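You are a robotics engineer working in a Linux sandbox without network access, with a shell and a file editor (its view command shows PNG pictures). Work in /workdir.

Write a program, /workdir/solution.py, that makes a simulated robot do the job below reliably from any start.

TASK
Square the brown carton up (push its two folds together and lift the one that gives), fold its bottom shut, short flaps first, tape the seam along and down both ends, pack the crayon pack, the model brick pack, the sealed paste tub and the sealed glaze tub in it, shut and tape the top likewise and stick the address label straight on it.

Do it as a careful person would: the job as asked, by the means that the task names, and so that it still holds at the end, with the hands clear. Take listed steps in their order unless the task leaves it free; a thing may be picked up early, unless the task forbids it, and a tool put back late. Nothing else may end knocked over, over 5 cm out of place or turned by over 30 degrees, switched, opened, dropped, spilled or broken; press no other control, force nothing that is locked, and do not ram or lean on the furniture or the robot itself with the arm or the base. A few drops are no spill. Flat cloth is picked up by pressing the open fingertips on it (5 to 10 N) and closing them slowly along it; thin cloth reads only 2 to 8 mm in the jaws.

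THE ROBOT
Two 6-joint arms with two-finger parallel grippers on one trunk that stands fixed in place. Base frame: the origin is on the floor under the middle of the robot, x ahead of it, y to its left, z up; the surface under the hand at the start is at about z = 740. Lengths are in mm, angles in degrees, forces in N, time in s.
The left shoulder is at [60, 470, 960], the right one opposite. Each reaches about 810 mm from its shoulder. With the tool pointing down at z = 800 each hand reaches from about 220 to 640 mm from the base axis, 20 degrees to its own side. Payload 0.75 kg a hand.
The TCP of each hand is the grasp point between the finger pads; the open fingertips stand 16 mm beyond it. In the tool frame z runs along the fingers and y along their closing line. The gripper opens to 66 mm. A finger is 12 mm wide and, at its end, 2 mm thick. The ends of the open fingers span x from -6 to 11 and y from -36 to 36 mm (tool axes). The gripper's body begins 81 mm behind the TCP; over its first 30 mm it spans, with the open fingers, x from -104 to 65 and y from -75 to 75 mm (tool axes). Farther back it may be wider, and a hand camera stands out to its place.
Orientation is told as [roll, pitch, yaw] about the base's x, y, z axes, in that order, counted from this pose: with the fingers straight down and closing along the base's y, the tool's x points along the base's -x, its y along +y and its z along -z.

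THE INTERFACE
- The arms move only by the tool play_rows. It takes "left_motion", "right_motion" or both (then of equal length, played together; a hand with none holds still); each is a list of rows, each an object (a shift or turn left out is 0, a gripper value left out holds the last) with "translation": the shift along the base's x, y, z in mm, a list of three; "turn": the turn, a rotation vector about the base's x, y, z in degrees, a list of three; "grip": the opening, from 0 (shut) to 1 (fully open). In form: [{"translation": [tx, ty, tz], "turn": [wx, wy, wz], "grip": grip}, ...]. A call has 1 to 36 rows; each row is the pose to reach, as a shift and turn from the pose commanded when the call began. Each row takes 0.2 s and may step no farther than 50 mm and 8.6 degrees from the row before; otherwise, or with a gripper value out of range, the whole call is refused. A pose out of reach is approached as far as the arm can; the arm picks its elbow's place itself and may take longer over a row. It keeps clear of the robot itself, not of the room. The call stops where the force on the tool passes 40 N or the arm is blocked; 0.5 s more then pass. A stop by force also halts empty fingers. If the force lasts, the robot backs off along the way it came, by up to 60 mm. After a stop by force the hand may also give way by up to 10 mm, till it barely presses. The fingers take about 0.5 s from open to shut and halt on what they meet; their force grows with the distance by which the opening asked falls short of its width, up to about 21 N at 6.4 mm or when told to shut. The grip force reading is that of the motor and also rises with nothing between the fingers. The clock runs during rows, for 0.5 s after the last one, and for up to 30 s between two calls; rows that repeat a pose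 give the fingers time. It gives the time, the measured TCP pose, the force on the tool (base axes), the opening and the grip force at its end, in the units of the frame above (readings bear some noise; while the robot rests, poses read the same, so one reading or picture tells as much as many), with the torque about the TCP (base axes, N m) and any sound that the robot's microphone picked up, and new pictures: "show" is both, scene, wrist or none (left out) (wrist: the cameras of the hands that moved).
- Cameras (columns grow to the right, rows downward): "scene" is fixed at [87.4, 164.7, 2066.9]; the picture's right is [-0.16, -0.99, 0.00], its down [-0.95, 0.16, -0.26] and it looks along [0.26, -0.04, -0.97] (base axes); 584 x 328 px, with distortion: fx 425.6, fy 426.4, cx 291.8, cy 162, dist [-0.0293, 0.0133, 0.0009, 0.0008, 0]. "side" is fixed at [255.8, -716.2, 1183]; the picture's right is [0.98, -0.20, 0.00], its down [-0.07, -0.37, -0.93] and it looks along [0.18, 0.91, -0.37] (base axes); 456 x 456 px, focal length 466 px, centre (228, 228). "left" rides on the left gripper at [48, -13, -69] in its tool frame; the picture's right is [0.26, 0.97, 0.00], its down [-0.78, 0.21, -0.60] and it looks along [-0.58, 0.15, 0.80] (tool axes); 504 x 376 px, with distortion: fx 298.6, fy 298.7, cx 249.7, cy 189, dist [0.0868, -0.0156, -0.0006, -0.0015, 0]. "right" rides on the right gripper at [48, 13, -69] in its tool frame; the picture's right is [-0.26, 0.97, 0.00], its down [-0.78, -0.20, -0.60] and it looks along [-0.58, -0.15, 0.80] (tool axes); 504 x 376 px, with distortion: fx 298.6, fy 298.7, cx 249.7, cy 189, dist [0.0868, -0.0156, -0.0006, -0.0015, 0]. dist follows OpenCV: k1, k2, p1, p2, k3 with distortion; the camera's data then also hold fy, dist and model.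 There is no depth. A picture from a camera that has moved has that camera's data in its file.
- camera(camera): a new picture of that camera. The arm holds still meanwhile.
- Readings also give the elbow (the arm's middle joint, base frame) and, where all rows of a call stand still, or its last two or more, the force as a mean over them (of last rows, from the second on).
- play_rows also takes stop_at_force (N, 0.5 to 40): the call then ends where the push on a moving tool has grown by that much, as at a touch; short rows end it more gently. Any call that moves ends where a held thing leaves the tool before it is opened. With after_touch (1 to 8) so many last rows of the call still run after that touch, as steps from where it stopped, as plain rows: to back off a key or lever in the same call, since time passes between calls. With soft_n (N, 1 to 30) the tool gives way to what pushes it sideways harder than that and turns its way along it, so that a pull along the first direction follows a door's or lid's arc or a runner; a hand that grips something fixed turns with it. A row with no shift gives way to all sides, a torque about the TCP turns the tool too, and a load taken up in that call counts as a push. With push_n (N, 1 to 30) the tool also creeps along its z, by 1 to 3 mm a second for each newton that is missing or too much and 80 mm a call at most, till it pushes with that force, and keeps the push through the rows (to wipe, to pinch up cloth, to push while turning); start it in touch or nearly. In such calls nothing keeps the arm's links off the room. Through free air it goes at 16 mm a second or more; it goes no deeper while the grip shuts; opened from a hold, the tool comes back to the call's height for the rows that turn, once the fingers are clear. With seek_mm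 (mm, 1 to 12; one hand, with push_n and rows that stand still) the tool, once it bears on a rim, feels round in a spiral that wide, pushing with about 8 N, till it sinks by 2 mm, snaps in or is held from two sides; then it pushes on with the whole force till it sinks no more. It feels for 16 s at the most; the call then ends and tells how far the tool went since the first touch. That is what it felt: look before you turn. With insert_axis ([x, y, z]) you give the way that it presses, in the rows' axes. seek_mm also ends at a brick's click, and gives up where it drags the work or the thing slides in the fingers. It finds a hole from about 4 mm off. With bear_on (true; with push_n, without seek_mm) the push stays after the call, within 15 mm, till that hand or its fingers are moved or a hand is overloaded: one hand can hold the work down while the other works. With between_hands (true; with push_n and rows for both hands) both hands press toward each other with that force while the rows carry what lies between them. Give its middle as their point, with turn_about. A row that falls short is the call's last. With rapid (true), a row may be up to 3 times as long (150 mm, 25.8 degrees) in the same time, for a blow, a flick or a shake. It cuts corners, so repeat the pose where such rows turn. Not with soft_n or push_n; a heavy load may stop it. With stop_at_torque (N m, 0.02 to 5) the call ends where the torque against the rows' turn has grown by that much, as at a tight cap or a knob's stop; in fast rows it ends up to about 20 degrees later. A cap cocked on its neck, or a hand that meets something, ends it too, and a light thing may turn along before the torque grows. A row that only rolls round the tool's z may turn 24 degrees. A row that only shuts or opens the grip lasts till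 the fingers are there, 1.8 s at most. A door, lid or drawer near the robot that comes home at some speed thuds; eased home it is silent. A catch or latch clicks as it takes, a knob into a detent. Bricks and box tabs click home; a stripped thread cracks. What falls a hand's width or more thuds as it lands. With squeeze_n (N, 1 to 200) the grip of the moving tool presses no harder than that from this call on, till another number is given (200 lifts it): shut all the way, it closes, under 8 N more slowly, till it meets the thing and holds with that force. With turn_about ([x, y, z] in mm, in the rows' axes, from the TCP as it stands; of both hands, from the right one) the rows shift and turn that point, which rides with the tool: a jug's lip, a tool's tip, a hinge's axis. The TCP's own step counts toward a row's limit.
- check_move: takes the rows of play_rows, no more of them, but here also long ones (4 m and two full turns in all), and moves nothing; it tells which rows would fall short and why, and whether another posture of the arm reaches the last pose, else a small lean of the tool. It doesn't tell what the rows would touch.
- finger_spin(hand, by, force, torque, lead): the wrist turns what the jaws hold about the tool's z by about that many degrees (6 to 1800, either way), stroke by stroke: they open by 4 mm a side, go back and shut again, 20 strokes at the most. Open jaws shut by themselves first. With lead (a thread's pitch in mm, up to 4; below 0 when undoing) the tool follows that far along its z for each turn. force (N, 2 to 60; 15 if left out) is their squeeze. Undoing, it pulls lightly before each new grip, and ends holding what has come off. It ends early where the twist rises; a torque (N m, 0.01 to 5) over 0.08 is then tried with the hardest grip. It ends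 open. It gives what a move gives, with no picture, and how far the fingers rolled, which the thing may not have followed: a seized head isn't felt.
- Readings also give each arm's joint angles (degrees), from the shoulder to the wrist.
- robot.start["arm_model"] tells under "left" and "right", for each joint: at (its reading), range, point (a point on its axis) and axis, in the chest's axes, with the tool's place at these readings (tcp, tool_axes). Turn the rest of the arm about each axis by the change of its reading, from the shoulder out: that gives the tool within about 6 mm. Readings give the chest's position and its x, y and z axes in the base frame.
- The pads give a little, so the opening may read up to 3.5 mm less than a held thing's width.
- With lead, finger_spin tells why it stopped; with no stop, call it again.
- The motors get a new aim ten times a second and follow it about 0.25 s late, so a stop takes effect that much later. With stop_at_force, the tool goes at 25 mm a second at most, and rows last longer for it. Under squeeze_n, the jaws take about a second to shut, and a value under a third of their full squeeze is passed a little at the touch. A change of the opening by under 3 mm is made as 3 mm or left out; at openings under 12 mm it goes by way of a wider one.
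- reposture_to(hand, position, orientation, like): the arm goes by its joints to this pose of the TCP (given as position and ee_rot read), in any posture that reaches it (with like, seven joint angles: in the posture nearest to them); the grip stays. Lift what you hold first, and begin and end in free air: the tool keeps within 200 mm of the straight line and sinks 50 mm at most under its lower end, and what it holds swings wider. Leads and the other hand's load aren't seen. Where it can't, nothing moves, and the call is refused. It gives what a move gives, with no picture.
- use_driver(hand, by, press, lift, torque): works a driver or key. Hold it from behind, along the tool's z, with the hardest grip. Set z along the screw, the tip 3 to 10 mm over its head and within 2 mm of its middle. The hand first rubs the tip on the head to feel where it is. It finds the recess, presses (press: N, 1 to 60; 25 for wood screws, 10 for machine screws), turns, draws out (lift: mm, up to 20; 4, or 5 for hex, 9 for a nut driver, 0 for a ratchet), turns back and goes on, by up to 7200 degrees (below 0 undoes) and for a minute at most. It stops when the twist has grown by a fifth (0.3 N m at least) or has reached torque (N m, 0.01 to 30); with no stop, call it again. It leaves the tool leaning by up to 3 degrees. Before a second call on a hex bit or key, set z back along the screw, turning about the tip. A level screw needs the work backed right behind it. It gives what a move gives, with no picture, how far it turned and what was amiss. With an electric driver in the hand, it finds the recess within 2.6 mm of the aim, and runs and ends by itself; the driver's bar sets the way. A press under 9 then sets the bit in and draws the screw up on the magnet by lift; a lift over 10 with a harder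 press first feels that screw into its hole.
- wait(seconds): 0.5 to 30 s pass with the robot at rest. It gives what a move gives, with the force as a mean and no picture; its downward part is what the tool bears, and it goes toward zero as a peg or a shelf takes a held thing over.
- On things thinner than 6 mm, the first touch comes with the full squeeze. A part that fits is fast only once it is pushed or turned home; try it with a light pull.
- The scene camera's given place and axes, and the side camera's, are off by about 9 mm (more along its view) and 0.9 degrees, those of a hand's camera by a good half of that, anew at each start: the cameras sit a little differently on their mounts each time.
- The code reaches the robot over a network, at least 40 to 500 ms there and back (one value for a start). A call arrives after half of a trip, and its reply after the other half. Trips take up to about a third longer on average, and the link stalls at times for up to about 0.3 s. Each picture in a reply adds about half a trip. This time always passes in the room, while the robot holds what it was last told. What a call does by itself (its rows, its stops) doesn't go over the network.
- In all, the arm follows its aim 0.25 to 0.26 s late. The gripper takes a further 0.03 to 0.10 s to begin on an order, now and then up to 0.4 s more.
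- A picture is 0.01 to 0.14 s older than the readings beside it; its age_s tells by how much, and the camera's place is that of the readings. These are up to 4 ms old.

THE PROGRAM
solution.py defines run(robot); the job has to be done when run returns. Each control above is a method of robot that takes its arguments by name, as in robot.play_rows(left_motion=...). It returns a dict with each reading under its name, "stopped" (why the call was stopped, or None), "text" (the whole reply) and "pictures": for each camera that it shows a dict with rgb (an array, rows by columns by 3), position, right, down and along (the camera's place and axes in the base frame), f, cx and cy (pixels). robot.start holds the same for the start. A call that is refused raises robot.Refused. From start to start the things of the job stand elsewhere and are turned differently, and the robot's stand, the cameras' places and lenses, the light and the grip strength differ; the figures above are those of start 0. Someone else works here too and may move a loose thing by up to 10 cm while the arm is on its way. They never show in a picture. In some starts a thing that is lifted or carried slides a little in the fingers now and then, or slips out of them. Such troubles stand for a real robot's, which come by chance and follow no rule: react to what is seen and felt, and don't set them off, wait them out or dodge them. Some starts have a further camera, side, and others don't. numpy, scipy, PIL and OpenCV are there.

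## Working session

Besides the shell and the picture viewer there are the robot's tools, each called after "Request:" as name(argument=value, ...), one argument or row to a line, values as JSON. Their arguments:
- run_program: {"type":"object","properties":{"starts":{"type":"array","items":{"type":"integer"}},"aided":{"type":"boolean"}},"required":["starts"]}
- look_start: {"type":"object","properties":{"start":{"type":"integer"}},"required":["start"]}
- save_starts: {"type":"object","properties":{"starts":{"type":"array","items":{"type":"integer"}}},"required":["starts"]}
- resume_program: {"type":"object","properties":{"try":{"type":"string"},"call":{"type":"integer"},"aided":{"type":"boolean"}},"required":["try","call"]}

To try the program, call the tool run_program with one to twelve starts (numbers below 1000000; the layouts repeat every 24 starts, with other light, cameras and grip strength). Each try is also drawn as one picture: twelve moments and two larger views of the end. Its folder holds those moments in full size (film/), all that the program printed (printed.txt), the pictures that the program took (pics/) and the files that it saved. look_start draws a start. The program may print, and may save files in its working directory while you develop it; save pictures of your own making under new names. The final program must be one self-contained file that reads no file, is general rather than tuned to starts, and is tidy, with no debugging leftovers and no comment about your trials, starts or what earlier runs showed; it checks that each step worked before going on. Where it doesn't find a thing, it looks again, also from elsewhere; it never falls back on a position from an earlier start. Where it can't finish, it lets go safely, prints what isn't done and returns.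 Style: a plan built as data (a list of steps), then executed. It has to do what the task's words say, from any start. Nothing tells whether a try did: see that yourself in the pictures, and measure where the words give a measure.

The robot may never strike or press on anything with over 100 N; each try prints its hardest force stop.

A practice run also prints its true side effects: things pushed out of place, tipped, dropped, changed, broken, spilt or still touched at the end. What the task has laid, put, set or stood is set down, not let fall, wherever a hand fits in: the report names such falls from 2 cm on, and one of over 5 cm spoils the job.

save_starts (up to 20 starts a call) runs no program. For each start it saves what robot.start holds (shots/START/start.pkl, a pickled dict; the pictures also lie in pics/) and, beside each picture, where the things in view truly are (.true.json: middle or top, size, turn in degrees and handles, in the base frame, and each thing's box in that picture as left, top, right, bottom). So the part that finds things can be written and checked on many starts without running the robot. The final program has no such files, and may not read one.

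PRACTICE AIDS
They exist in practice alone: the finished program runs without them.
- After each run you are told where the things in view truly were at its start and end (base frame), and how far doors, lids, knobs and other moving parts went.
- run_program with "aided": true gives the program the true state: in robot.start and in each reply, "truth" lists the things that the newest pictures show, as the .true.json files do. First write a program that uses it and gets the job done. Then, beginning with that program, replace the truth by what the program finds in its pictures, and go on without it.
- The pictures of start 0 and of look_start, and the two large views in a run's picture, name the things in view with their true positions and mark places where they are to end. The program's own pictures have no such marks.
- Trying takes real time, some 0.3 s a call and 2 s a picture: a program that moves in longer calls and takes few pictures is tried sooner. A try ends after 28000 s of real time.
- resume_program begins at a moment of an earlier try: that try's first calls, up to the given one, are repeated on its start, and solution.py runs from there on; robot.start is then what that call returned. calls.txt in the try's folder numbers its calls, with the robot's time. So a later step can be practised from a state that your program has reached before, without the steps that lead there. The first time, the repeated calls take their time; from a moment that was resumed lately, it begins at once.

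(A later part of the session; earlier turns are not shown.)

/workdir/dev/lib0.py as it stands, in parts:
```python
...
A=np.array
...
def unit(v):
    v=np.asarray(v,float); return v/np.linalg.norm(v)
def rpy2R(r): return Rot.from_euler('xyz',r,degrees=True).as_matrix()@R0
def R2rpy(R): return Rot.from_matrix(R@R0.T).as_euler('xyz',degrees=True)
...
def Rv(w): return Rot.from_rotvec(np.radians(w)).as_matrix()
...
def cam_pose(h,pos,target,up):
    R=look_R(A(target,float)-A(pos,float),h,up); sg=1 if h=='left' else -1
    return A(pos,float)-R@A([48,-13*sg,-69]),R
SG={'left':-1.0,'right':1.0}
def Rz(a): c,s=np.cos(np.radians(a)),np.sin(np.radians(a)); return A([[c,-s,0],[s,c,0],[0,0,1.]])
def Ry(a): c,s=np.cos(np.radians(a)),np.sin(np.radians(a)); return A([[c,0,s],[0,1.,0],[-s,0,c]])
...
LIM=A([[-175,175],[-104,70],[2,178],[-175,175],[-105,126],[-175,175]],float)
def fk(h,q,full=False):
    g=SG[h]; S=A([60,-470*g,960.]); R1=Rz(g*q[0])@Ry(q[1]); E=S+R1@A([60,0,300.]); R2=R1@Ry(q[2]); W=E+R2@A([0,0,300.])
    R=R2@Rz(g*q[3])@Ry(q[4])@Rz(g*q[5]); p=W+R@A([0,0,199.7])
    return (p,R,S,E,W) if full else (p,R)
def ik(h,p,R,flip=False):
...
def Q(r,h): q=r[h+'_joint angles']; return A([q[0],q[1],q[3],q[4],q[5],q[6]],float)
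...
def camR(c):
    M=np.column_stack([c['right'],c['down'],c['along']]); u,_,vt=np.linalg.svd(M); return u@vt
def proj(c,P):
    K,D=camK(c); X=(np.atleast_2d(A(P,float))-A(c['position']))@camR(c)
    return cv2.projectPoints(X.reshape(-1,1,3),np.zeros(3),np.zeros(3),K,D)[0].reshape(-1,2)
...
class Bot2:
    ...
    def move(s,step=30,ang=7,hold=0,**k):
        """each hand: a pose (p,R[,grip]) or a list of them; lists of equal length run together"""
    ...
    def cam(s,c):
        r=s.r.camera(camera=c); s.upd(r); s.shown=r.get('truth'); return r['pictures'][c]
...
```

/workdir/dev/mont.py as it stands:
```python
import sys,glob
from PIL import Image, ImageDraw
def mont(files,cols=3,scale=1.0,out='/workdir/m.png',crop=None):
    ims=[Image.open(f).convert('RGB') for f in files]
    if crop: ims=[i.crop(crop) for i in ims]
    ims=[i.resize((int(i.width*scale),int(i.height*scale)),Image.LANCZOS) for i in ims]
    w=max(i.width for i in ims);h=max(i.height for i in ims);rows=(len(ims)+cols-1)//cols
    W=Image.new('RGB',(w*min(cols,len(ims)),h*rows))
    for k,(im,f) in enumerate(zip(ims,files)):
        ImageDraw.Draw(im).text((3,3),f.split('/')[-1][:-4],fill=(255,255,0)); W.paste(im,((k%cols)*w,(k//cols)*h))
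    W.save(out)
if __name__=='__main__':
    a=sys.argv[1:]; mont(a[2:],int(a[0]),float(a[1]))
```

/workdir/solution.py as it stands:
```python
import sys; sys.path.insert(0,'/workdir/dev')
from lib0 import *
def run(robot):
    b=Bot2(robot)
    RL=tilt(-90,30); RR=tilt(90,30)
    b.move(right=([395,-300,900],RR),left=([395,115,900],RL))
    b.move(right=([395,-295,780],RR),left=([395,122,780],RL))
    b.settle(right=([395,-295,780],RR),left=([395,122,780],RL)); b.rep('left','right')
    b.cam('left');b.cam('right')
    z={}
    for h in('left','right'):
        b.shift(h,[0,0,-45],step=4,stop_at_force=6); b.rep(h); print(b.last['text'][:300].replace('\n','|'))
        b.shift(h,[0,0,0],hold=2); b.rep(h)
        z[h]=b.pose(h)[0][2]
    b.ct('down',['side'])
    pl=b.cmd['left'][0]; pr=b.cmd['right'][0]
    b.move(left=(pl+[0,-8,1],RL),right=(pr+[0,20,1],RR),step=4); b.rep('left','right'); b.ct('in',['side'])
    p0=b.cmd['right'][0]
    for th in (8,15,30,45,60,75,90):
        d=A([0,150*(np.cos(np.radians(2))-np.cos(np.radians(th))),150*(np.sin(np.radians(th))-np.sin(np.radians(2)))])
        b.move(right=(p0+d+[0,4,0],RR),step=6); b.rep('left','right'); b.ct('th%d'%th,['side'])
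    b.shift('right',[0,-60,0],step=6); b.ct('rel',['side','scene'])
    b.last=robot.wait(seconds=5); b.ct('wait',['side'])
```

Request:
run_program(
  starts=[22],
  aided=true,
)

```text
start 22: the program ran to its end; ended at 39 s after 33 calls; force stops 0; side effects: carton left is still touched; picture: runs/006_start22/film.png
truly, at the start (base frame, mm): crayon pack middle [305.0, 290.0, 758.0], turned -90.0 degrees; brown carton inside top [350.0, -10.0, 818.0], turned -90.0 degrees; model brick pack middle [395.0, 200.0, 765.0], turned -90.0 degrees; sealed paste tub middle [395.0, 310.0, 768.0], turned -90.0 degrees; sealed glaze tub middle [305.0, 182.0, 767.0], turned -90.0 degrees; address label middle [529.0, 245.0, 815.0], turned -90.0 degrees; label feeder middle [555.0, 245.0, 777.0], turned -90.0 degrees; brown carton left bottom flap middle [310.0, 25.0, 748.0], turned to 0.0 degrees (shut 90.0, open 0.0); brown carton front bottom flap middle [306.0, -10.0, 742.0], turned to 0.0 degrees (shut 90.0, open 0.0); brown carton left wall middle [395.0, 25.0, 748.0], turned to 2.0 degrees (shut 90.0, open 0.0); order parts board middle [350.0, 250.0, 744.0], turned -90.0 degrees; brown carton back wall middle [395.0, -160.0, 751.0], turned to 178.0 degrees (shut 90.0, open 0.0); brown carton back bottom flap middle [306.0, -160.0, 751.0], turned to 0.0 degrees (shut 90.0, open 0.0); brown carton left top flap middle [480.0, 25.0, 748.0], turned to 0.0 degrees (shut 90.0, open 0.0); brown carton front top flap middle [484.0, -10.0, 742.0], turned to 0.0 degrees (shut 90.0, open 0.0); brown carton right bottom flap middle [310.0, -195.0, 744.0], turned to -0.0 degrees (shut 90.0, open 0.0)
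truly, at the end (base frame, mm): brown carton middle [394.0, -2.0, 742.0], turned -88.0 degrees; crayon pack middle [305.0, 290.0, 758.0], turned -90.0 degrees; brown carton inside top [349.0, -3.0, 818.0], turned -88.0 degrees; model brick pack middle [395.0, 200.0, 765.0], turned -90.0 degrees; sealed paste tub middle [395.0, 310.0, 768.0], turned -90.0 degrees; sealed glaze tub middle [305.0, 182.0, 767.0], turned -90.0 degrees; address label middle [529.0, 245.0, 815.0], turned -90.0 degrees; brown carton left wall middle [393.0, 33.0, 748.0], turned to 2.0 degrees (shut 90.0, open 0.0); brown carton left top flap middle [477.0, 36.0, 748.0], turned to 0.0 degrees (shut 90.0, open 0.0); brown carton left bottom flap middle [308.0, 31.0, 748.0], turned to 0.0 degrees (shut 90.0, open 0.0); order parts board middle [350.0, 250.0, 744.0], turned -90.0 degrees; brown carton front top flap middle [482.0, 1.0, 742.0], turned to 0.0 degrees (shut 90.0, open 0.0); brown carton back wall middle [398.0, -152.0, 751.0], turned to 178.0 degrees (shut 90.0, open 0.0); brown carton right wall middle [398.0, -187.0, 744.0], turned to 2.0 degrees (shut 90.0, open 0.0); brown carton front bottom flap middle [305.0, -4.0, 742.0], turned to 0.0 degrees (shut 90.0, open 0.0); brown carton back bottom flap middle [309.0, -154.0, 751.0], turned to 0.0 degrees (shut 90.0, open 0.0)
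truly, parts that move: brown carton left bottom flap turns from 90 (shut) to 0 (open) degrees: 0 at the start, 0 to 0 on the way, 0 at the end; brown carton front bottom flap turns from 90 (shut) to 0 (open) degrees: 0 at the start, 0 to 0 on the way, 0 at the end; brown carton left wall turns from 90 (shut) to 0 (open) degrees: 2 at the start, 2 to 2 on the way, 2 at the end; brown carton back wall turns from 90 (shut) to 0 (open) degrees: 178 at the start, 178 to 178 on the way, 178 at the end; brown carton back bottom flap turns from 90 (shut) to 0 (open) degrees: 0 at the start, 0 to 0 on the way, 0 at the end; brown carton left top flap turns from 90 (shut) to 0 (open) degrees: 0 at the start, 0 to 0 on the way, 0 at the end; brown carton front top flap turns from 90 (shut) to 0 (open) degrees: 0 at the start, 0 to 0 on the way, 0 at the end; brown carton right bottom flap turns from 90 (shut) to 0 (open) degrees: -0 at the start, -0 to -0 on the way, -0 at the end
 5.1, 2.1] gap 66.0
  r [ 392.7 -278.1  765.3] err [-0.7 -2.7  1.6] [-0.3  0.3 -0.2] F [-4.8, -2.6, 3.6] gap 66.0
in t=16 [393, -1, 742] y-88.0 t0 kbf=0 kw=178 in[348, -2, 818] y-88.0 tNone lbf=0 ltf=0 lw=2 rbf=0 rtf=0 rw=2
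  l [395.  115.2 760.1] err [0.  2.3 1.1] [ 0.3 -0.  -0.1] F [-5.0, 4.9, 3.4] gap 66.0
  r [ 389.6 -272.6  771.8] err [-3.8 -2.6 -7.5] [-0.6  1.3 -0.4] F [-0.5, -0.4, -6.9] gap 66.0
th8 t=18 [393, 0, 742] y-88.0 t0 kbf=0 kw=178 in[348, -2, 818] y-88.0 tNone lbf=0 ltf=0 lw=2 rbf=0 rtf=0 rw=2
  l [395.  115.2 760.2] err [0.  2.3 1.2] [ 0.2 -0.  -0.1] F [-5.2, 4.4, 2.0] gap 66.0
  r [ 390.6 -269.6  790. ] err [-2.8 -3.2 -7.3] [-0.6  1.3 -0.4] F [-0.6, -0.1, -8.0] gap 66.0
th15 t=19 [393, -1, 742] y-88.0 t0 kbf=0 kw=178 in[348, -2, 818] y-88.0 tNone lbf=0 ltf=0 lw=2 rbf=0 rtf=0 rw=2
  l [395.3 115.  760.3] err [0.3 2.1 1.3] [ 0.2 -0.  -0.2] F [-3.8, 4.1, 3.2] gap 66.0
  r [ 390.9 -253.8  825. ] err [-2.5 -2.4 -8.5] [-0.7  1.3 -0.4] F [1.3, 0.4, -6.3] gap 66.0
th30 t=21 [393, -1, 742] y-88.0 t0 kbf=0 kw=178 in[349, -2, 818] y-88.0 tNone lbf=0 ltf=0 lw=2 rbf=0 rtf=0 rw=2
  l [395.5 114.8 760.3] err [0.5 1.9 1.3] [ 0.2 -0.1 -0.2] F [-4.2, 4.4, 2.3] gap 66.0
  r [ 392.7 -229.6  855.3] err [-0.7 -2.  -9.2] [-0.8  1.3 -0.4] F [1.1, 0.3, -7.3] gap 66.0
th45 t=23 [393, -1, 742] y-88.0 t0 kbf=0 kw=178 ftf=0 in[349, -2, 818] y-88.0 tNone lbf=0 ltf=0 lw=2 rbf=0 rw=2
  l [395.7 114.3 760.3] err [0.7 1.4 1.3] [ 0.2 -0.1 -0.2] F [-3.2, 3.2, 1.6] gap 66.0
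  r [ 392.4 -199.7  877.2] err [ -1.   -3.2 -11.2] [-1.   1.3 -0.4] F [0.8, 0.2, -6.6] gap 66.0
th60 t=26 [393, -1, 742] y-88.0 t0 kbf=0 kw=178 ftf=0 in[349, -2, 818] y-88.0 tNone lbf=0 ltf=0 lw=2 rbf=0 rw=2
  l [395.8 114.2 760.3] err [0.8 1.3 1.3] [ 0.2 -0.1 -0.2] F [-2.6, 3.2, 2.0] gap 66.0
  r [ 395.2 -162.5  903.2] err [ 1.8 -2.2 -0.2] [-0.4  0.1 -0.3] F [-7.2, -4.9, -0.4] gap 66.0
th75 t=28 [393, -1, 742] y-88.0 t0 kbf=0 kw=178 fbf=0 ftf=0 in[349, -2, 818] y-88.0 tNone lbf=0 ltf=0 lw=2 rw=2
  l [395.9 114.1 760.3] err [0.9 1.2 1.3] [ 0.2 -0.1 -0.2] F [-2.5, 1.9, 1.6] gap 66.0
  r [ 394.8 -123.9  906.8] err [ 1.4 -2.4 -1.7] [-0.5  0.1 -0.3] F [-6.7, -5.5, -0.7] gap 66.0
th90 t=30 [393, -1, 742] y-88.0 t0 kbf=0 kw=178 fbf=0 ftf=0 in[349, -3, 818] y-88.0 tNone lbf=0 ltf=0 lw=2 rw=2
rel t=33 [393, -1, 742] y-88.0 t0 kbf=0 kw=178 fbf=0 ftf=0 in[349, -3, 818] y-88.0 tNone lbf=0 ltf=0 lw=2 rw=2
wait t=39 [394, -2, 742] y-88.0 t0 kbf=0 kw=178 fbf=0 ftf=0 in[349, -3, 818] y-88.0 tNone lbf=0 ltf=0 lw=2 rw=2
```

```bash
cd /workdir; head -14 runs/006_start22/printed.txt | cut -c1-330; python3 dev/mont.py 3 1 $(ls runs/006_start22/pics/*_{left,right}.png | grep -v 000_) $(ls runs/006_start22/pics/*_side.png | sed -n '2,5p')
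```

```text
  l [394.  121.8 778.8] err [-4.3  4.6 -1.1] [-0.1  1.2 -0.2] F [-4.5, 4.6, 3.6] gap 66.0
  r [ 394.  -295.7  777. ] err [-1.4 -2.4  5.1] [0.6 1.6 0.4] F [3.4, 0.3, 0.9] gap 66.0
STOP stopped in row 8 (left hand): the force on the tool changed by as much as was asked; the commanded pose now lies on the row's line, as far along as the tool got
  l [395.  120.9 758. ] err [0. 0. 0.] [0. 0. 0.] F [-3.0, 2.7, 1.4] gap 66.0
time: 10.0|left_position: [395.0, 120.9, 758.0]|left_ee_rot: [-0.5, -30.1, -89.4]|left_contact_force: [-3.0, 2.7, 1.4]|left_ft_torque: [-0.05, 0.11, 0.07]|left_finger_gap: 66.0|left_grip_force: 0.1|left_joint angles: [36.6, 37.1, 0.0, 103.7, 51.8, 30.9, -96.5]|left_elbow: [243.1, 334.0, 1163.1]|righ
  l [395.  120.9 758. ] err [0. 0. 0.] [ 0.1 -0.1 -0. ] F [-3.6, 2.6, 0.0] gap 66.0
STOP stopped in row 7 (right hand): the force on the tool changed by as much as was asked; the commanded pose now lies on the row's line, as far along as the tool got
  r [ 393.4 -295.4  762.7] err [0. 0. 0.] [0. 0. 0.] F [-0.5, -1.0, 1.1] gap 66.0
time: 13.1|left_position: [395.1, 120.8, 758.2]|left_ee_rot: [-0.4, -30.0, -89.6]|left_contact_force: [-2.8, 1.5, 0.4]|left_ft_torque: [0.03, -0.11, 0.08]|left_finger_gap: 66.0|left_grip_force: 0.1|left_joint angles: [36.6, 37.1, 0.0, 103.6, 51.4, 30.9, -96.2]|left_elbow: [243.1, 334.0, 1163.1]|righ
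  r [ 393.3 -295.4  762.8] err [-0.1  0.   0.1] [-0.1  0.1  0. ] F [-0.1, -0.1, 0.9] gap 66.0
down t=14 [395, -10, 742] y-90.0 t0 kw=178 in[350, -10, 818] y-90.0 tNone lbf=0 ltf=0 lw=2 rbf=0 rtf=0 rw=2
  l [394.8 115.6 759.9] err [-0.2  2.7  0.9] [ 0.3  0.1 -0.1] F [-5.7, 5.1, 2.1] gap 66.0
  r [ 392.7 -278.1  765.3] err [-0.7 -2.7  1.6] [-0.3  0.3 -0.2] F [-4.8, -2.6, 3.6] gap 66.0
in t=16 [393, -1, 742] y-88.0 t0 kbf=0 kw=178 in[348, -2, 818] y-88.0 tNone lbf=0 ltf=0 lw=2 rbf=0 rtf=0 rw=2
```

View /workdir/m.png

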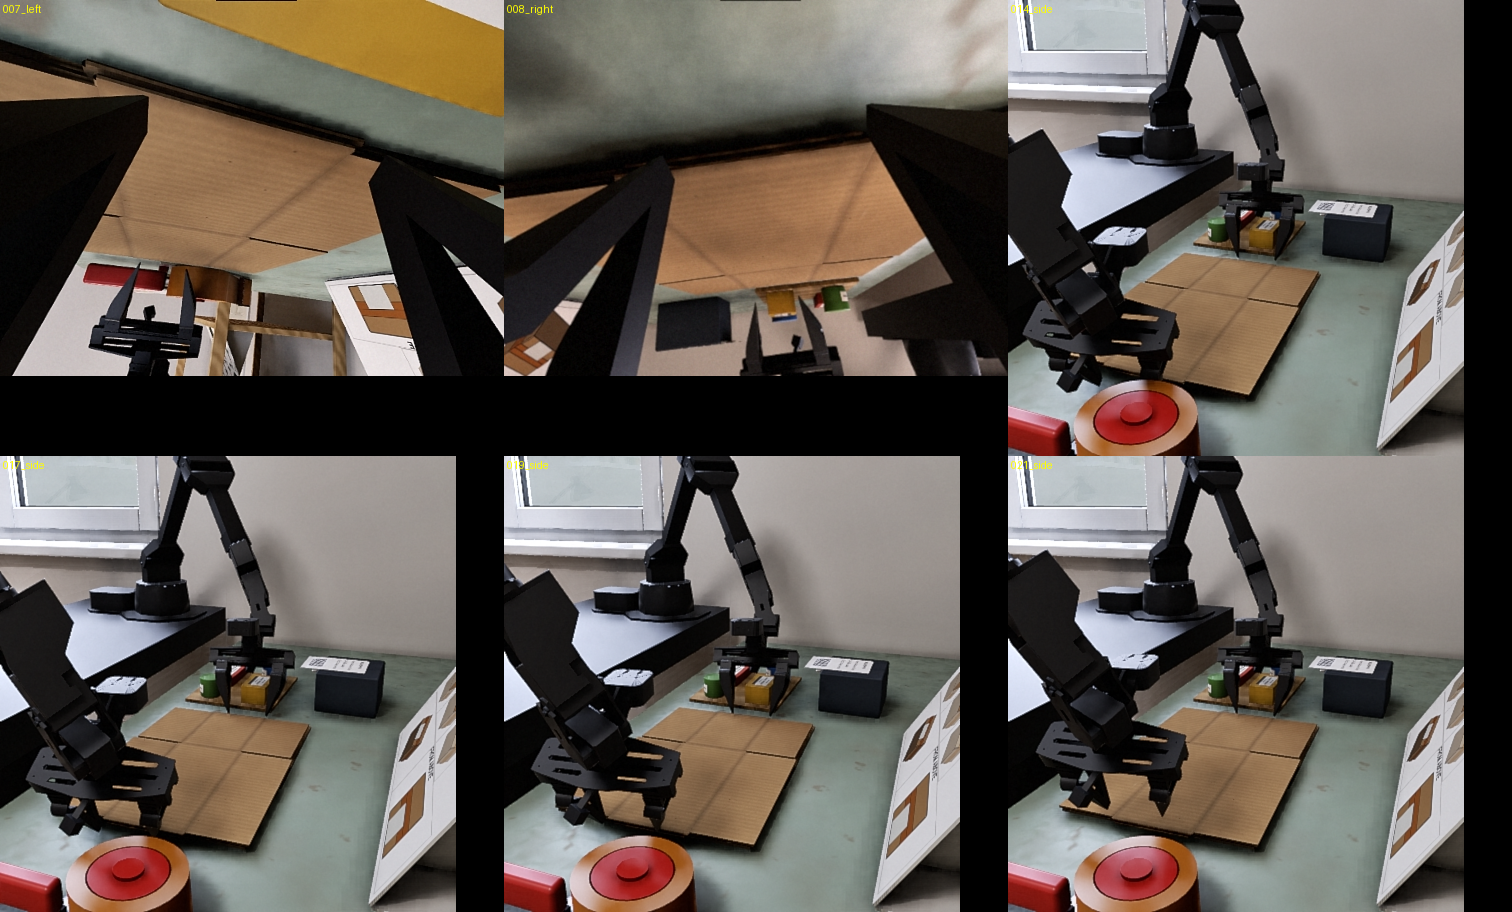

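```bash
cd /workdir; python3 - <<'E'
import sys,pickle; sys.path.insert(0,'/workdir/dev')
from lib0 import *
tiles=[]
for s in range(12):
    st=pickle.load(open(f'shots/{s}/start.pkl','rb'))
    for h in ('right','left'):
        c=st['pictures'][h]; p=A(st[h+'_position']); R=rpy2R(st[h+'_ee_rot'])
        if h=='right': print(s,c['rgb'].shape,c['f'],c['cx'],c['cy'],c['dist'],((A(c['position'])-p)@R).round(1),(R.T@camR(c))[:,2].round(3))
        im=c['rgb'].copy()
        im=np.clip(255*(im/255.)**0.6,0,255).astype(np.uint8)
        for y in(-33,33):
            uv=proj(c,[p+R@A([x,y,16]) for x in(-6,6)])
            cv2.line(im,tuple(uv[0].astype(int)),tuple(uv[1].astype(int)),(255,0,0),1)
        if h=='right': tiles.append(cv2.resize(im,(504,376))[60:260,100:460])
W=np.vstack([np.hstack(tiles[i:i+4]) for i in range(0,12,4)])
cv2.imwrite('m.png',W[:,:,::-1])
E
```

```text
0 (376, 504, 3) 298.6 249.7 189.0 [ 0.0868 -0.0156 -0.0006 -0.0015  0.    ] [ 47.3  13.  -69.7] [-0.577 -0.153  0.802]
1 (376, 504, 3) 298.6 249.7 189.0 [ 0.0868 -0.0156 -0.0006 -0.0015  0.    ] [ 47.3  12.  -69.8] [-0.578 -0.152  0.802]
2 (376, 504, 3) 298.6 249.7 189.0 [ 0.0868 -0.0156 -0.0006 -0.0015  0.    ] [ 47.9  12.  -70.1] [-0.576 -0.154  0.803]
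3 (376, 504, 3) 298.6 249.7 189.0 [ 0.0868 -0.0156 -0.0006 -0.0015  0.    ] [ 48.7  12.2 -69.7] [-0.577 -0.153  0.802]
4 (376, 504, 3) 298.6 249.7 189.0 [ 0.0868 -0.0156 -0.0006 -0.0015  0.    ] [ 48.1  13.5 -69.5] [-0.577 -0.151  0.803]
5 (376, 504, 3) 298.6 249.7 189.0 [ 0.0868 -0.0156 -0.0006 -0.0015  0.    ] [ 48.2  13.2 -69.7] [-0.576 -0.151  0.803]
6 (376, 504, 3) 298.6 249.7 189.0 [ 0.0868 -0.0156 -0.0006 -0.0015  0.    ] [ 48.3  13.3 -70.1] [-0.576 -0.151  0.803]
7 (376, 504, 3) 298.6 249.7 189.0 [ 0.0868 -0.0156 -0.0006 -0.0015  0.    ] [ 48.2  12.1 -69.2] [-0.577 -0.153  0.802]
8 (376, 504, 3) 298.6 249.7 189.0 [ 0.0868 -0.0156 -0.0006 -0.0015  0.    ] [ 48.4  12.9 -70.1] [-0.576 -0.153  0.803]
9 (376, 504, 3) 298.6 249.7 189.0 [ 0.0868 -0.0156 -0.0006 -0.0015  0.    ] [ 48.3  12.1 -69.6] [-0.576 -0.153  0.803]
10 (376, 504, 3) 298.6 249.7 189.0 [ 0.0868 -0.0156 -0.0006 -0.0015  0.    ] [ 48.7  12.2 -69.6] [-0.576 -0.15   0.803]
11 (376, 504, 3) 298.6 249.7 189.0 [ 0.0868 -0.0156 -0.0006 -0.0015  0.    ] [ 47.6  13.6 -69.8] [-0.578 -0.152  0.802]
```

View /workdir/m.png

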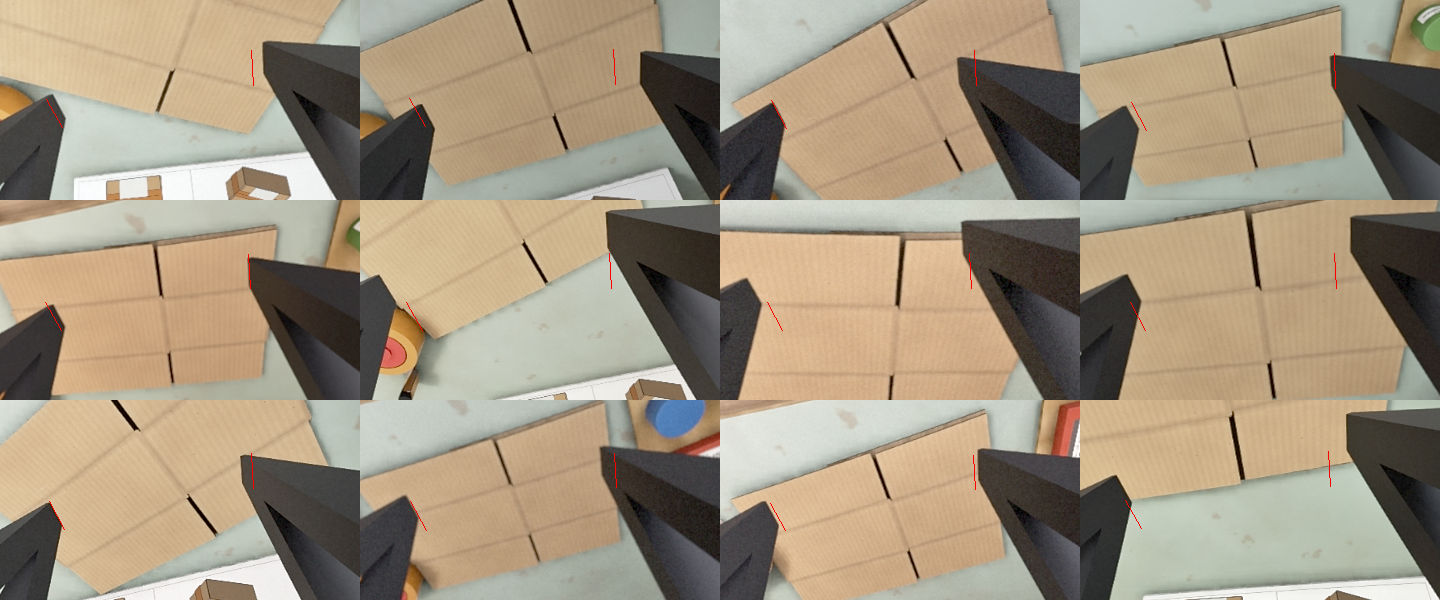

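```bash
cd /workdir; cat >> dev/lib0.py <<'E'
def ik_near(h,p,R,q0):
    best=None
    for f in(False,True):
        q=ik(h,p,R,f)
        if q is None: return None
        pen=np.abs(q-q0).sum()+(1000 if (q<LIM[:,0]).any() or (q>LIM[:,1]).any() else 0)
        if best is None or pen<best[0]: best=(pen,q)
    return best[1]
def jpath(h,qa,qb,n=None):
    n=n or max(1,int(np.ceil(np.abs(qb-qa).max()/4)))
    return [fk(h,qa+(qb-qa)*i/n) for i in range(1,n+1)]
HAND=A([[0,35,16],[0,-35,16],[65,13,-69],[65,-13,-69],[-104,22,-85],[-104,-22,-85],[-104,22,-125],[-104,-22,-125],[30,75,-81],[30,-75,-81],[-30,75,-81],[-30,-75,-81],[0,0,-200]],float)
def handpts(p,R): return p+HAND@R.T
E
cat > dev/exp_cal.py <<'E'
import sys; sys.path.insert(0,'/workdir/dev')
from lib0 import *
import pickle
def run(robot):
    b=Bot2(robot); rng=np.random.default_rng(1)
    t=b.tr['brown carton inside']; yaw=t['yaw']+90
    C=A(t['top'],float)+Rz(yaw)@A([45,-75,0]); C[2]=748
    park={'left':fk('left',A([-10,-20,100,0,90,0.])),'right':fk('right',A([-10,-20,100,0,90,0.]))}
    for h in park:
        b.last=robot.reposture_to(hand=h,position=[float(v) for v in park[h][0]],orientation=[float(v) for v in R2rpy(park[h][1])]); b.cmd[h]=park[h]
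    data=[]; b.cam('scene'); out={'truth':dict(b.tr),'scene':b.cam('scene')}
    def ok(h,q):
        p,R=fk(h,q); P=handpts(p,R)
        return P[:,2].min()>840 and P[:,0].max()<600 and (P[P[:,0]<220][:,2]>950).all()
    for h in('right','left'):
        for g in (0,0.5,1):
            b.move(**{h:b.cmd[h]+(g,)},hold=3); data.append(dict(h=h,kind='finger',pic=b.cam(h),r={k:v for k,v in b.last.items() if k not in('pictures','truth')}))
        qc=ik(h,*b.cmd[h]); n=0
        while n<26:
            d=unit([rng.uniform(-1.2,.6),rng.uniform(-1,1)-0.4*SG[h],1]); pos=C+d*rng.uniform(290,420)
            a=rng.uniform(0,360); p,R=cam_pose(h,pos,C+rng.normal(0,25,3)*[1,1,0],Rz(a)@X)
            R2=R@Ry(rng.uniform(-15,5))
            q=ik_near(h,p,R2,qc)
            if q is None or (q<LIM[:,0]+8).any() or (q>LIM[:,1]-8).any() or q[2]<20 or q[4]<15 or abs(q[3])>120: continue
            if not all(ok(h,qc+(q-qc)*u) for u in np.linspace(0,1,15)): continue
            b.move(**{h:jpath(h,qc,q)},step=45,ang=8,show='wrist',hold=2)
            data.append(dict(h=h,kind='view',qprev=qc,qc=q,pic=b.last['pictures'][h],r={k:v for k,v in b.last.items() if k not in('pictures','truth')})); qc=q; n+=1
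        b.move(**{h:jpath(h,qc,ik(h,*park[h]))},step=45,ang=8)
    out['data']=data; out['truth'].update(b.tr)
    pickle.dump(out,open('cal.pkl','wb'))
E
cp dev/exp_cal.py solution.py
```

```text
(no output)
```

Request:
run_program(
  starts=[22,23],
  aided=true,
)

```text
start 22: the program ran to its end; ended at 391 s after 89 calls; force stops 0; side effects: none; picture: runs/007_start22/film.png
truly, at the start (base frame, mm): crayon pack middle [305.0, 290.0, 758.0], turned -90.0 degrees; brown carton inside top [350.0, -10.0, 818.0], turned -90.0 degrees; model brick pack middle [395.0, 200.0, 765.0], turned -90.0 degrees; sealed paste tub middle [395.0, 310.0, 768.0], turned -90.0 degrees; sealed glaze tub middle [305.0, 182.0, 767.0], turned -90.0 degrees; address label middle [529.0, 245.0, 815.0], turned -90.0 degrees; label feeder middle [555.0, 245.0, 777.0], turned -90.0 degrees; brown carton left bottom flap middle [310.0, 25.0, 748.0], turned to 0.0 degrees (shut 90.0, open 0.0); brown carton front bottom flap middle [306.0, -10.0, 742.0], turned to 0.0 degrees (shut 90.0, open 0.0); brown carton left wall middle [395.0, 25.0, 748.0], turned to 2.0 degrees (shut 90.0, open 0.0); order parts board middle [350.0, 250.0, 744.0], turned -90.0 degrees; brown carton back wall middle [395.0, -160.0, 751.0], turned to 178.0 degrees (shut 90.0, open 0.0); brown carton back bottom flap middle [306.0, -160.0, 751.0], turned to 0.0 degrees (shut 90.0, open 0.0); brown carton left top flap middle [480.0, 25.0, 748.0], turned to 0.0 degrees (shut 90.0, open 0.0); brown carton front top flap middle [484.0, -10.0, 742.0], turned to 0.0 degrees (shut 90.0, open 0.0); brown carton right bottom flap middle [310.0, -195.0, 744.0], turned to -0.0 degrees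 (shut 90.0, open 0.0)
truly, at the end (base frame, mm): crayon pack middle [305.0, 290.0, 758.0], turned -90.0 degrees; brown carton inside top [350.0, -10.0, 818.0], turned -90.0 degrees; model brick pack middle [395.0, 200.0, 765.0], turned -90.0 degrees; sealed paste tub middle [395.0, 310.0, 768.0], turned -90.0 degrees; sealed glaze tub middle [305.0, 182.0, 767.0], turned -90.0 degrees; address label middle [529.0, 245.0, 815.0], turned -90.0 degrees; folded t-shirt middle [420.0, -663.0, 771.0], turned -89.0 degrees; red tape gun middle [421.0, -395.0, 769.0], turned 0.0 degrees; folded t-shirt middle [429.0, -658.0, 750.0], turned -91.0 degrees
truly, parts that move: brown carton left bottom flap turns from 90 (shut) to 0 (open) degrees: 0 at the start, 0 to 0 on the way, 0 at the end; brown carton front bottom flap turns from 90 (shut) to 0 (open) degrees: 0 at the start, 0 to 0 on the way, 0 at the end; brown carton left wall turns from 90 (shut) to 0 (open) degrees: 2 at the start, 2 to 2 on the way, 2 at the end; brown carton back wall turns from 90 (shut) to 0 (open) degrees: 178 at the start, 178 to 178 on the way, 178 at the end; brown carton back bottom flap turns from 90 (shut) to 0 (open) degrees: 0 at the start, 0 to 0 on the way, 0 at the end; brown carton left top flap turns from 90 (shut) to 0 (open) degrees: 0 at the start, 0 to 0 on the way, 0 at the end; brown carton front top flap turns from 90 (shut) to 0 (open) degrees: 0 at the start, 0 to 0 on the way, 0 at the end; brown carton right bottom flap turns from 90 (shut) to 0 (open) degrees: -0 at the start, -0 to -0 on the way, -0 at the end

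start 23: the program ran to its end; ended at 411 s after 89 calls; force stops 0; side effects: none; picture: runs/007_start23/film.png
truly, at the start (base frame, mm): brown carton middle [395.0, -10.0, 742.0], turned -90.0 degrees; crayon pack middle [305.0, 290.0, 758.0], turned -90.0 degrees; brown carton inside top [350.0, -10.0, 818.0], turned -90.0 degrees; model brick pack middle [395.0, 200.0, 765.0], turned -90.0 degrees; sealed paste tub middle [395.0, 310.0, 768.0], turned -90.0 degrees; sealed glaze tub middle [305.0, 182.0, 767.0], turned -90.0 degrees; address label middle [529.0, 245.0, 815.0], turned -90.0 degrees; order parts board middle [350.0, 250.0, 744.0], turned -90.0 degrees; label feeder middle [555.0, 245.0, 777.0], turned -90.0 degrees; brown carton left bottom flap middle [310.0, 25.0, 748.0], turned to 0.0 degrees (shut 90.0, open 0.0); brown carton front bottom flap middle [306.0, -10.0, 742.0], turned to 0.0 degrees (shut 90.0, open 0.0); brown carton back bottom flap middle [306.0, -160.0, 751.0], turned to 0.0 degrees (shut 90.0, open 0.0); brown carton left wall middle [395.0, 25.0, 748.0], turned to 2.0 degrees (shut 90.0, open 0.0); brown carton back wall middle [395.0, -160.0, 751.0], turned to 178.0 degrees (shut 90.0, open 0.0); brown carton left top flap middle [480.0, 25.0, 748.0], turned to 0.0 degrees (shut 90.0, open 0.0); brown carton front top flap middle [484.0, -10.0, 742.0], turned to 0.0 degrees (shut 90.0, open 0.0)
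truly, at the end (base frame, mm): crayon pack middle [305.0, 290.0, 758.0], turned -90.0 degrees; brown carton inside top [350.0, -10.0, 818.0], turned -90.0 degrees; model brick pack middle [395.0, 200.0, 765.0], turned -90.0 degrees; sealed paste tub middle [395.0, 310.0, 768.0], turned -90.0 degrees; sealed glaze tub middle [305.0, 182.0, 767.0], turned -90.0 degrees; address label middle [529.0, 245.0, 815.0], turned -90.0 degrees; folded t-shirt middle [420.0, -663.0, 771.0], turned -89.0 degrees; red tape gun middle [421.0, -395.0, 769.0], turned 0.0 degrees; folded t-shirt middle [429.0, -658.0, 750.0], turned -91.0 degrees
truly, parts that move: brown carton left bottom flap turns from 90 (shut) to 0 (open) degrees: 0 at the start, 0 to 0 on the way, 0 at the end; brown carton front bottom flap turns from 90 (shut) to 0 (open) degrees: 0 at the start, 0 to 0 on the way, 0 at the end; brown carton back bottom flap turns from 90 (shut) to 0 (open) degrees: 0 at the start, 0 to 0 on the way, 0 at the end; brown carton left wall turns from 90 (shut) to 0 (open) degrees: 2 at the start, 2 to 2 on the way, 2 at the end; brown carton back wall turns from 90 (shut) to 0 (open) degrees: 178 at the start, 178 to 178 on the way, 178 at the end; brown carton left top flap turns from 90 (shut) to 0 (open) degrees: 0 at the start, 0 to 0 on the way, 0 at the end; brown carton front top flap turns from 90 (shut) to 0 (open) degrees: 0 at the start, 0 to 0 on the way, 0 at the end; brown carton back top flap turns from 90 (shut) to 0 (open) degrees: 0 at the start, 0 to 0 on the way, 0 at the end
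```

```bash
cd /workdir; ls runs/007_start22; python3 - <<'E'
import sys,pickle; sys.path.insert(0,'/workdir/dev')
from lib0 import *
D=pickle.load(open('runs/007_start22/cal.pkl','rb'))
print(D['truth']['red tape gun'])
tiles=[]
for d in D['data'][:12]:
    c=d['pic']; im=c['rgb'].copy()
    if d['kind']=='view':
        P=[[268.5,-270,752],[521.5,-270,752],[521.5,100,745],[268.5,100,745]]
        uv=proj(c,P); cv2.polylines(im,[uv.astype(np.int32)],True,(255,0,0),1)
    tiles.append(cv2.resize(im,None,fx=.8,fy=.8,interpolation=cv2.INTER_AREA))
W=np.vstack([np.hstack(tiles[i:i+4]) for i in range(0,12,4)])
cv2.imwrite('m.png',W[:,:,::-1])
np.set_printoptions(suppress=True,linewidth=200,precision=2)
for d in D['data'][3:20]:
    if d['kind']=='view':
        print(np.sign(d['qc']-d['qprev']).astype(int),(Q(d['r'],d['h'])-d['qc']),d['qc'].round())
E
```

```text
cal.pkl
calls.txt
film
film.png
pics
printed.txt
solution.py
{'name': 'red tape gun', 'centre': [421.0, -395.0, 769.0], 'size': [307.0, 125.0, 58.0], 'yaw': 0.0, 'tilt': 0, 'foot_top_z': [740.0, 798.0], 'handles': [[327.0, -412.0, 769.0]]}
[ 1  1  1  1 -1 -1] [-0.03  0.41 -0.2  -0.29 -0.01  0.29] [  1.  17. 111.  44.  89. -51.]
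[ 1 -1 -1 -1 -1 -1] [-0.21  1.74  1.09  0.07 -0.05 -0.14] [  41.   14.   75.   -5.   68. -166.]
[-1  1 -1  1  1  1] [ 0.22  0.35  0.67 -0.22 -0.02 -0.53] [ 32.  26.  63.  31.  71. 126.]
[ 1  1  1 -1  1 -1] [-0.12  0.46 -0.09  0.5  -0.22  0.28] [ 61.  28.  78. -17.  95. -11.]
[ 1 -1  1  1 -1  1] [-0.11  1.74 -0.12 -0.    0.47  0.09] [ 63.   5. 110.  -7.  42.  90.]
[-1  1 -1  1  1 -1] [ 0.07  0.29  0.75 -0.19 -0.36  0.22] [ 29.  18.  80.  14. 100. -43.]
[ 1  1 -1  1  1  1] [-0.21  0.69  0.22 -0.18  0.2  -0.02] [ 32.  49.  42.  43. 104.  70.]
[-1 -1  1  1 -1  1] [ 0.06  1.84 -0.29 -0.54  0.14 -0.04] [ -3.  20. 117.  83.  73.  72.]
[ 1 -1  1 -1 -1  1] [ 0.04  1.28  0.2   0.85 -0.2  -1.08] [ 23.   3. 131.  79.  24. 115.]
[ 1  1 -1 -1  1 -1] [-0.13  0.29  0.81  0.09 -0.22  0.03] [35. 25. 80. 28. 78. 38.]
[-1 -1  1 -1 -1 -1] [ 0.06  1.85  0.12  0.01  0.19 -0.19] [  28.   19.   92.   27.   56. -155.]
[ 1 -1  1 -1  1  1] [-0.12  1.03  0.13  0.15 -0.13 -0.12] [ 70. -19. 127. -24.  63.   8.]
[-1  1 -1  1  1 -1] [-0.04  0.2   1.22 -0.06 -0.41  0.12] [ 33.  51.  35.  -3. 107. -97.]
[-1 -1  1  1 -1  1] [ 0.34  1.64 -0.3  -0.52  0.33  0.13] [ 16.   9. 113.  43.  72. -33.]
[ 1  1 -1 -1  1 -1] [-0.07 -0.    1.08  0.46 -0.42  0.05] [ 55.  32.  66. -14. 104. -38.]
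[-1  1  1  1 -1 -1] [ 0.02  0.48  0.03 -0.54 -0.12  0.31] [ 14.  41.  74.  33.  94. -81.]
[ 1 -1  1  1 -1  1] [-0.02  1.24 -0.16 -0.51  0.11  0.32] [ 16.  12. 139.  95.  60. -17.]
```

View /workdir/m.png

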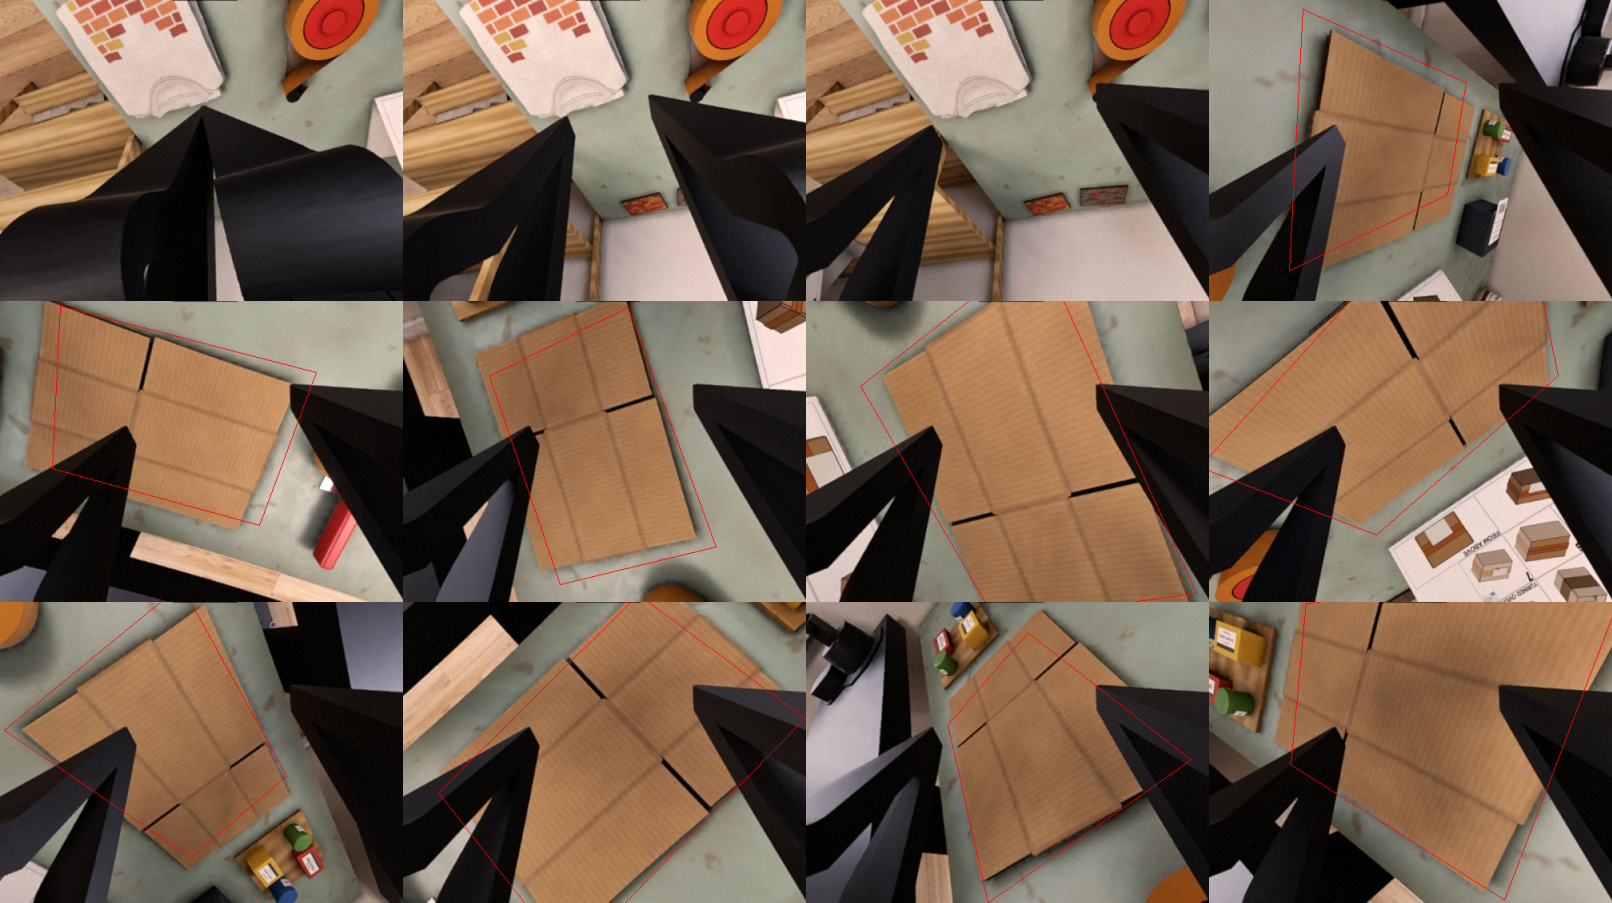

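```bash
cd /workdir; cat > dev/vis0.py <<'E'
from lib0 import *
from scipy.optimize import least_squares
KH=(298.6,298.7,249.7,189.0); DH=(0.0868,-0.0156,-0.0006,-0.0015,0)
def mount0(h):
    s=1 if h=='left' else -1
    al=unit([-0.5765,0.152*s,0.8028]); rt=A([0.2556*s,0.9668,0]); rt=unit(rt-al*(rt@al))
    return A([48.1,-12.8*s,-69.7]),np.column_stack([rt,np.cross(al,rt),al])
def pr(K,D,Xc):
    z=np.maximum(Xc[...,2],1e-3); x=Xc[...,0]/z; y=Xc[...,1]/z; r2=np.minimum(x*x+y*y,2.5); k=1+r2*(D[0]+r2*(D[1]+r2*D[4]))
    return np.stack([K[0]*(x*k+2*D[2]*x*y+D[3]*(r2+2*x*x))+K[2],K[1]*(y*k+D[2]*(r2+2*y*y)+2*D[3]*x*y)+K[3]],-1)
def profile(img,uv,n,R,w=2):
    t=np.arange(-R,R+.01,.5); tg=np.stack([-n[:,1],n[:,0]],1); acc=0
    for o in range(-w,w+1):
        P=(uv+tg*o)[:,None,:]+n[:,None,:]*t[None,:,None]
        acc=acc+cv2.remap(img,P[...,0].astype(np.float32),P[...,1].astype(np.float32),cv2.INTER_LINEAR,borderMode=cv2.BORDER_REPLICATE)
    return t,acc/(2*w+1)
def peak(t,g,sig=None):
    s=g*(np.exp(-.5*(t/sig)**2) if sig else 1)
    loc=np.zeros(g.shape,bool); loc[:,1:-1]=(g[:,1:-1]>=g[:,:-2])&(g[:,1:-1]>=g[:,2:])
    i=np.clip(np.where(loc,s,-1e9).argmax(1),1,len(t)-2); r=np.arange(len(g)); a,b,c=g[r,i-1],g[r,i],g[r,i+1]
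    d=np.clip(.5*(a-c)/np.minimum(a-2*b+c,-1e-9),-1,1)
    return t[i]+d*.5,np.where(loc[r,i],b,0)
def step(prof,k=2):
    g=np.zeros_like(prof); g[:,k:-k]=prof[:,2*k:]-prof[:,:-2*k]; return g
E
cat > dev/fit_finger.py <<'E'
import sys,pickle; sys.path.insert(0,'/workdir/dev')
from vis0 import *
np.set_printoptions(suppress=True,linewidth=200,precision=2)
# finger model: tip rect at z=16, base rect at z=-20
def verts(g,gap,s):
    x0,x1,yi,yo,X0,X1,Yi,Yo=g
    return A([[x,s*(gap/2+y),z] for (xs,ys,z) in(((x0,x1),(yi,yo),16),((X0,X1),(Yi,Yo),-20)) for x in xs for y in ys])
def cam(h,m):
    p,R=mount0(h); return p+m[:3],Rv(m[3:])@R
obs=[]
for s in range(24):
    st=pickle.load(open(f'shots/{s}/start.pkl','rb'))
    for h in('left','right'): obs.append(dict(key=(s,h),h=h,gap=st[h+'_finger_gap'],rgb=st['pictures'][h]['rgb']))
for s in(22,23):
    for d in pickle.load(open(f'runs/007_start{s}/cal.pkl','rb'))['data']:
        if d['kind']=='finger' and d['r'][d['h']+'_finger_gap']>10: obs.append(dict(key=(s,d['h']),h=d['h'],gap=d['r'][d['h']+'_finger_gap'],rgb=d['pic']['rgb']))
keys=sorted({o['key'] for o in obs}); M={k:np.zeros(6) for k in keys}
g=A([-6,6,0,2,-16,16,0,13.])
for o in obs: o['im']=cv2.GaussianBlur(np.clip(o['rgb'].max(2).astype(np.float32),0,130),(0,0),.7)
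def segs(o,g,m):
    p,R=cam(o['h'],m); out=[]
    for s in(-1,1):
        uv=pr(KH,DH,(verts(g,o['gap'],s)-p)@R); hl=cv2.convexHull(uv.astype(np.float32),returnPoints=False)[:,0]; c=uv.mean(0)
        for a,b in zip(hl,np.roll(hl,-1)):
            if a>3 and b>3: continue
            L=np.linalg.norm(uv[a]-uv[b])
            if L<8: continue
            n=unit((uv[b]-uv[a])[::-1]*[1,-1]); n*=np.sign(n@(uv[a]-c))
            for u in np.linspace(4/L,1-4/L,max(2,int(L/8))): out.append((s,a,b,u,n[0],n[1]))
    return A(out)
def pts(o,S,g,m):
    p,R=cam(o['h'],m); V=np.stack([verts(g,o['gap'],-1),verts(g,o['gap'],1)]); i=(S[:,0]>0).astype(int)
    P=V[i,S[:,1].astype(int)]*(1-S[:,3:4])+V[i,S[:,2].astype(int)]*S[:,3:4]; return pr(KH,DH,(P-p)@R)
for it,Rr in enumerate([45,35,25,15,10,6,4,4]):
    for o in obs:
        S=segs(o,g,M[o['key']]); uv=pts(o,S,g,M[o['key']]); t,pf=profile(o['im'],uv,S[:,4:6],Rr); d,st=peak(t,step(pf),Rr)
        ok=(st>18)&(uv[:,0]>5)&(uv[:,0]<498)&(uv[:,1]<370); o['S']=S[ok]; o['t']=(uv+S[:,4:6]*d[:,None])[ok]
    res1=lambda o,g,m:((pts(o,o['S'],g,m)-o['t'])*o['S'][:,4:6]).sum(1)
    def full(x):
        gg=x[:8]; r=[(gg[:4]-[-6,6,0,2])*[.3,.3,5,1],[(gg[0]+gg[1])*3]]
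        for i,k in enumerate(keys): r.append(x[8+6*i:14+6*i]/[3,3,3,.4,.4,.4]*1.0)
        for o in obs: i=keys.index(o['key']); e=res1(o,gg,x[8+6*i:14+6*i]); sc=Rr/6; r.append(np.sign(e)*sc*np.sqrt(np.log1p((e/sc)**2))*.6)
        return np.concatenate(r)
    x=np.concatenate([g]+[M[k] for k in keys])
    from scipy.sparse import lil_matrix
    n=len(full(x)); J=lil_matrix((n,len(x)),dtype=int); J[:,:8]=1; r0=5
    for i in range(len(keys)): J[r0:r0+6,8+6*i:14+6*i]=1; r0+=6
    for o in obs: i=keys.index(o['key']); J[r0:r0+len(o['S']),8+6*i:14+6*i]=1; r0+=len(o['S'])
    x=least_squares(full,x,jac_sparsity=J,max_nfev=15,x_scale='jac').x
    g=x[:8]; M={k:x[8+6*i:14+6*i] for i,k in enumerate(keys)}
    e=np.concatenate([res1(o,g,M[o['key']]) for o in obs]); print(Rr,g,np.median(np.abs(e)).round(2),len(e))
for h in('left','right'):
    m=A([M[k] for k in keys if k[1]==h]); print(h,m.mean(0),m.std(0),np.abs(m).max(0))
print({k:M[k] for k in keys if k[0]>=22})
pickle.dump((g,M),open('tmp/finger.pkl','wb'))
tiles=[]
for o in obs[:6]+obs[-8::4]:
    im=np.clip(255*(o['rgb']/255.)**.5,0,255).astype(np.uint8); p,R=cam(o['h'],M[o['key']])
    for u in pts(o,segs(o,g,M[o['key']]),g,M[o['key']]): cv2.circle(im,tuple(np.round(u).astype(int)),1,(255,0,0),-1)
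    tiles.append(im[40:,50:])
cv2.imwrite('m.png',np.vstack([np.hstack(tiles[:4]),np.hstack(tiles[4:8])])[:,:,::-1])
E
time python3 dev/fit_finger.py
```

```text
45 [ -4.57   5.53   0.67   3.3  -17.07  13.54   3.56  16.1 ] 0.32 3496
35 [ -4.48   5.48   0.36   2.43 -16.45  13.12   3.44  16.89] 0.15 4005
25 [ -4.49   5.5    0.35   2.17 -16.56  13.     3.45  17.13] 0.13 3928
15 [ -4.38   5.37   0.31   2.83 -16.68  13.     3.53  17.39] 0.12 3903
10 [ -4.5    5.51   0.36   2.03 -16.64  12.95   3.5   17.23] 0.12 4011
6 [ -4.38   5.38   0.31   2.8  -16.68  12.98   3.53  17.46] 0.12 3907
4 [ -4.51   5.52   0.37   2.04 -16.6   12.94   3.49  17.26] 0.12 3998
4 [ -4.38   5.38   0.31   2.83 -16.66  12.98   3.53  17.47] 0.12 3898
left [-3.63 -0.29  0.43  0.05 -0.1  -0.07] [3.88 3.31 5.4  0.18 0.17 0.27] [10.6   7.26  9.97  0.38  0.49  0.54]
right [-3.12 -0.39  0.27 -0.06 -0.07  0.1 ] [5.04 3.53 4.49 0.17 0.22 0.18] [12.39  9.55  9.03  0.44  0.59  0.58]
{(22, 'left'): array([-9.48, -2.59,  9.97, -0.02, -0.19,  0.22]), (22, 'right'): array([-1.29, -2.93, -2.  ,  0.06,  0.19,  0.34]), (23, 'left'): array([-4.83, -0.98,  2.79, -0.01, -0.03, -0.54]), (23, 'right'): array([-8.16, -7.33,  6.99,  0.07, -0.32,  0.19])}
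real	0m8.219s
user	0m8.113s
sys	0m0.244s
```

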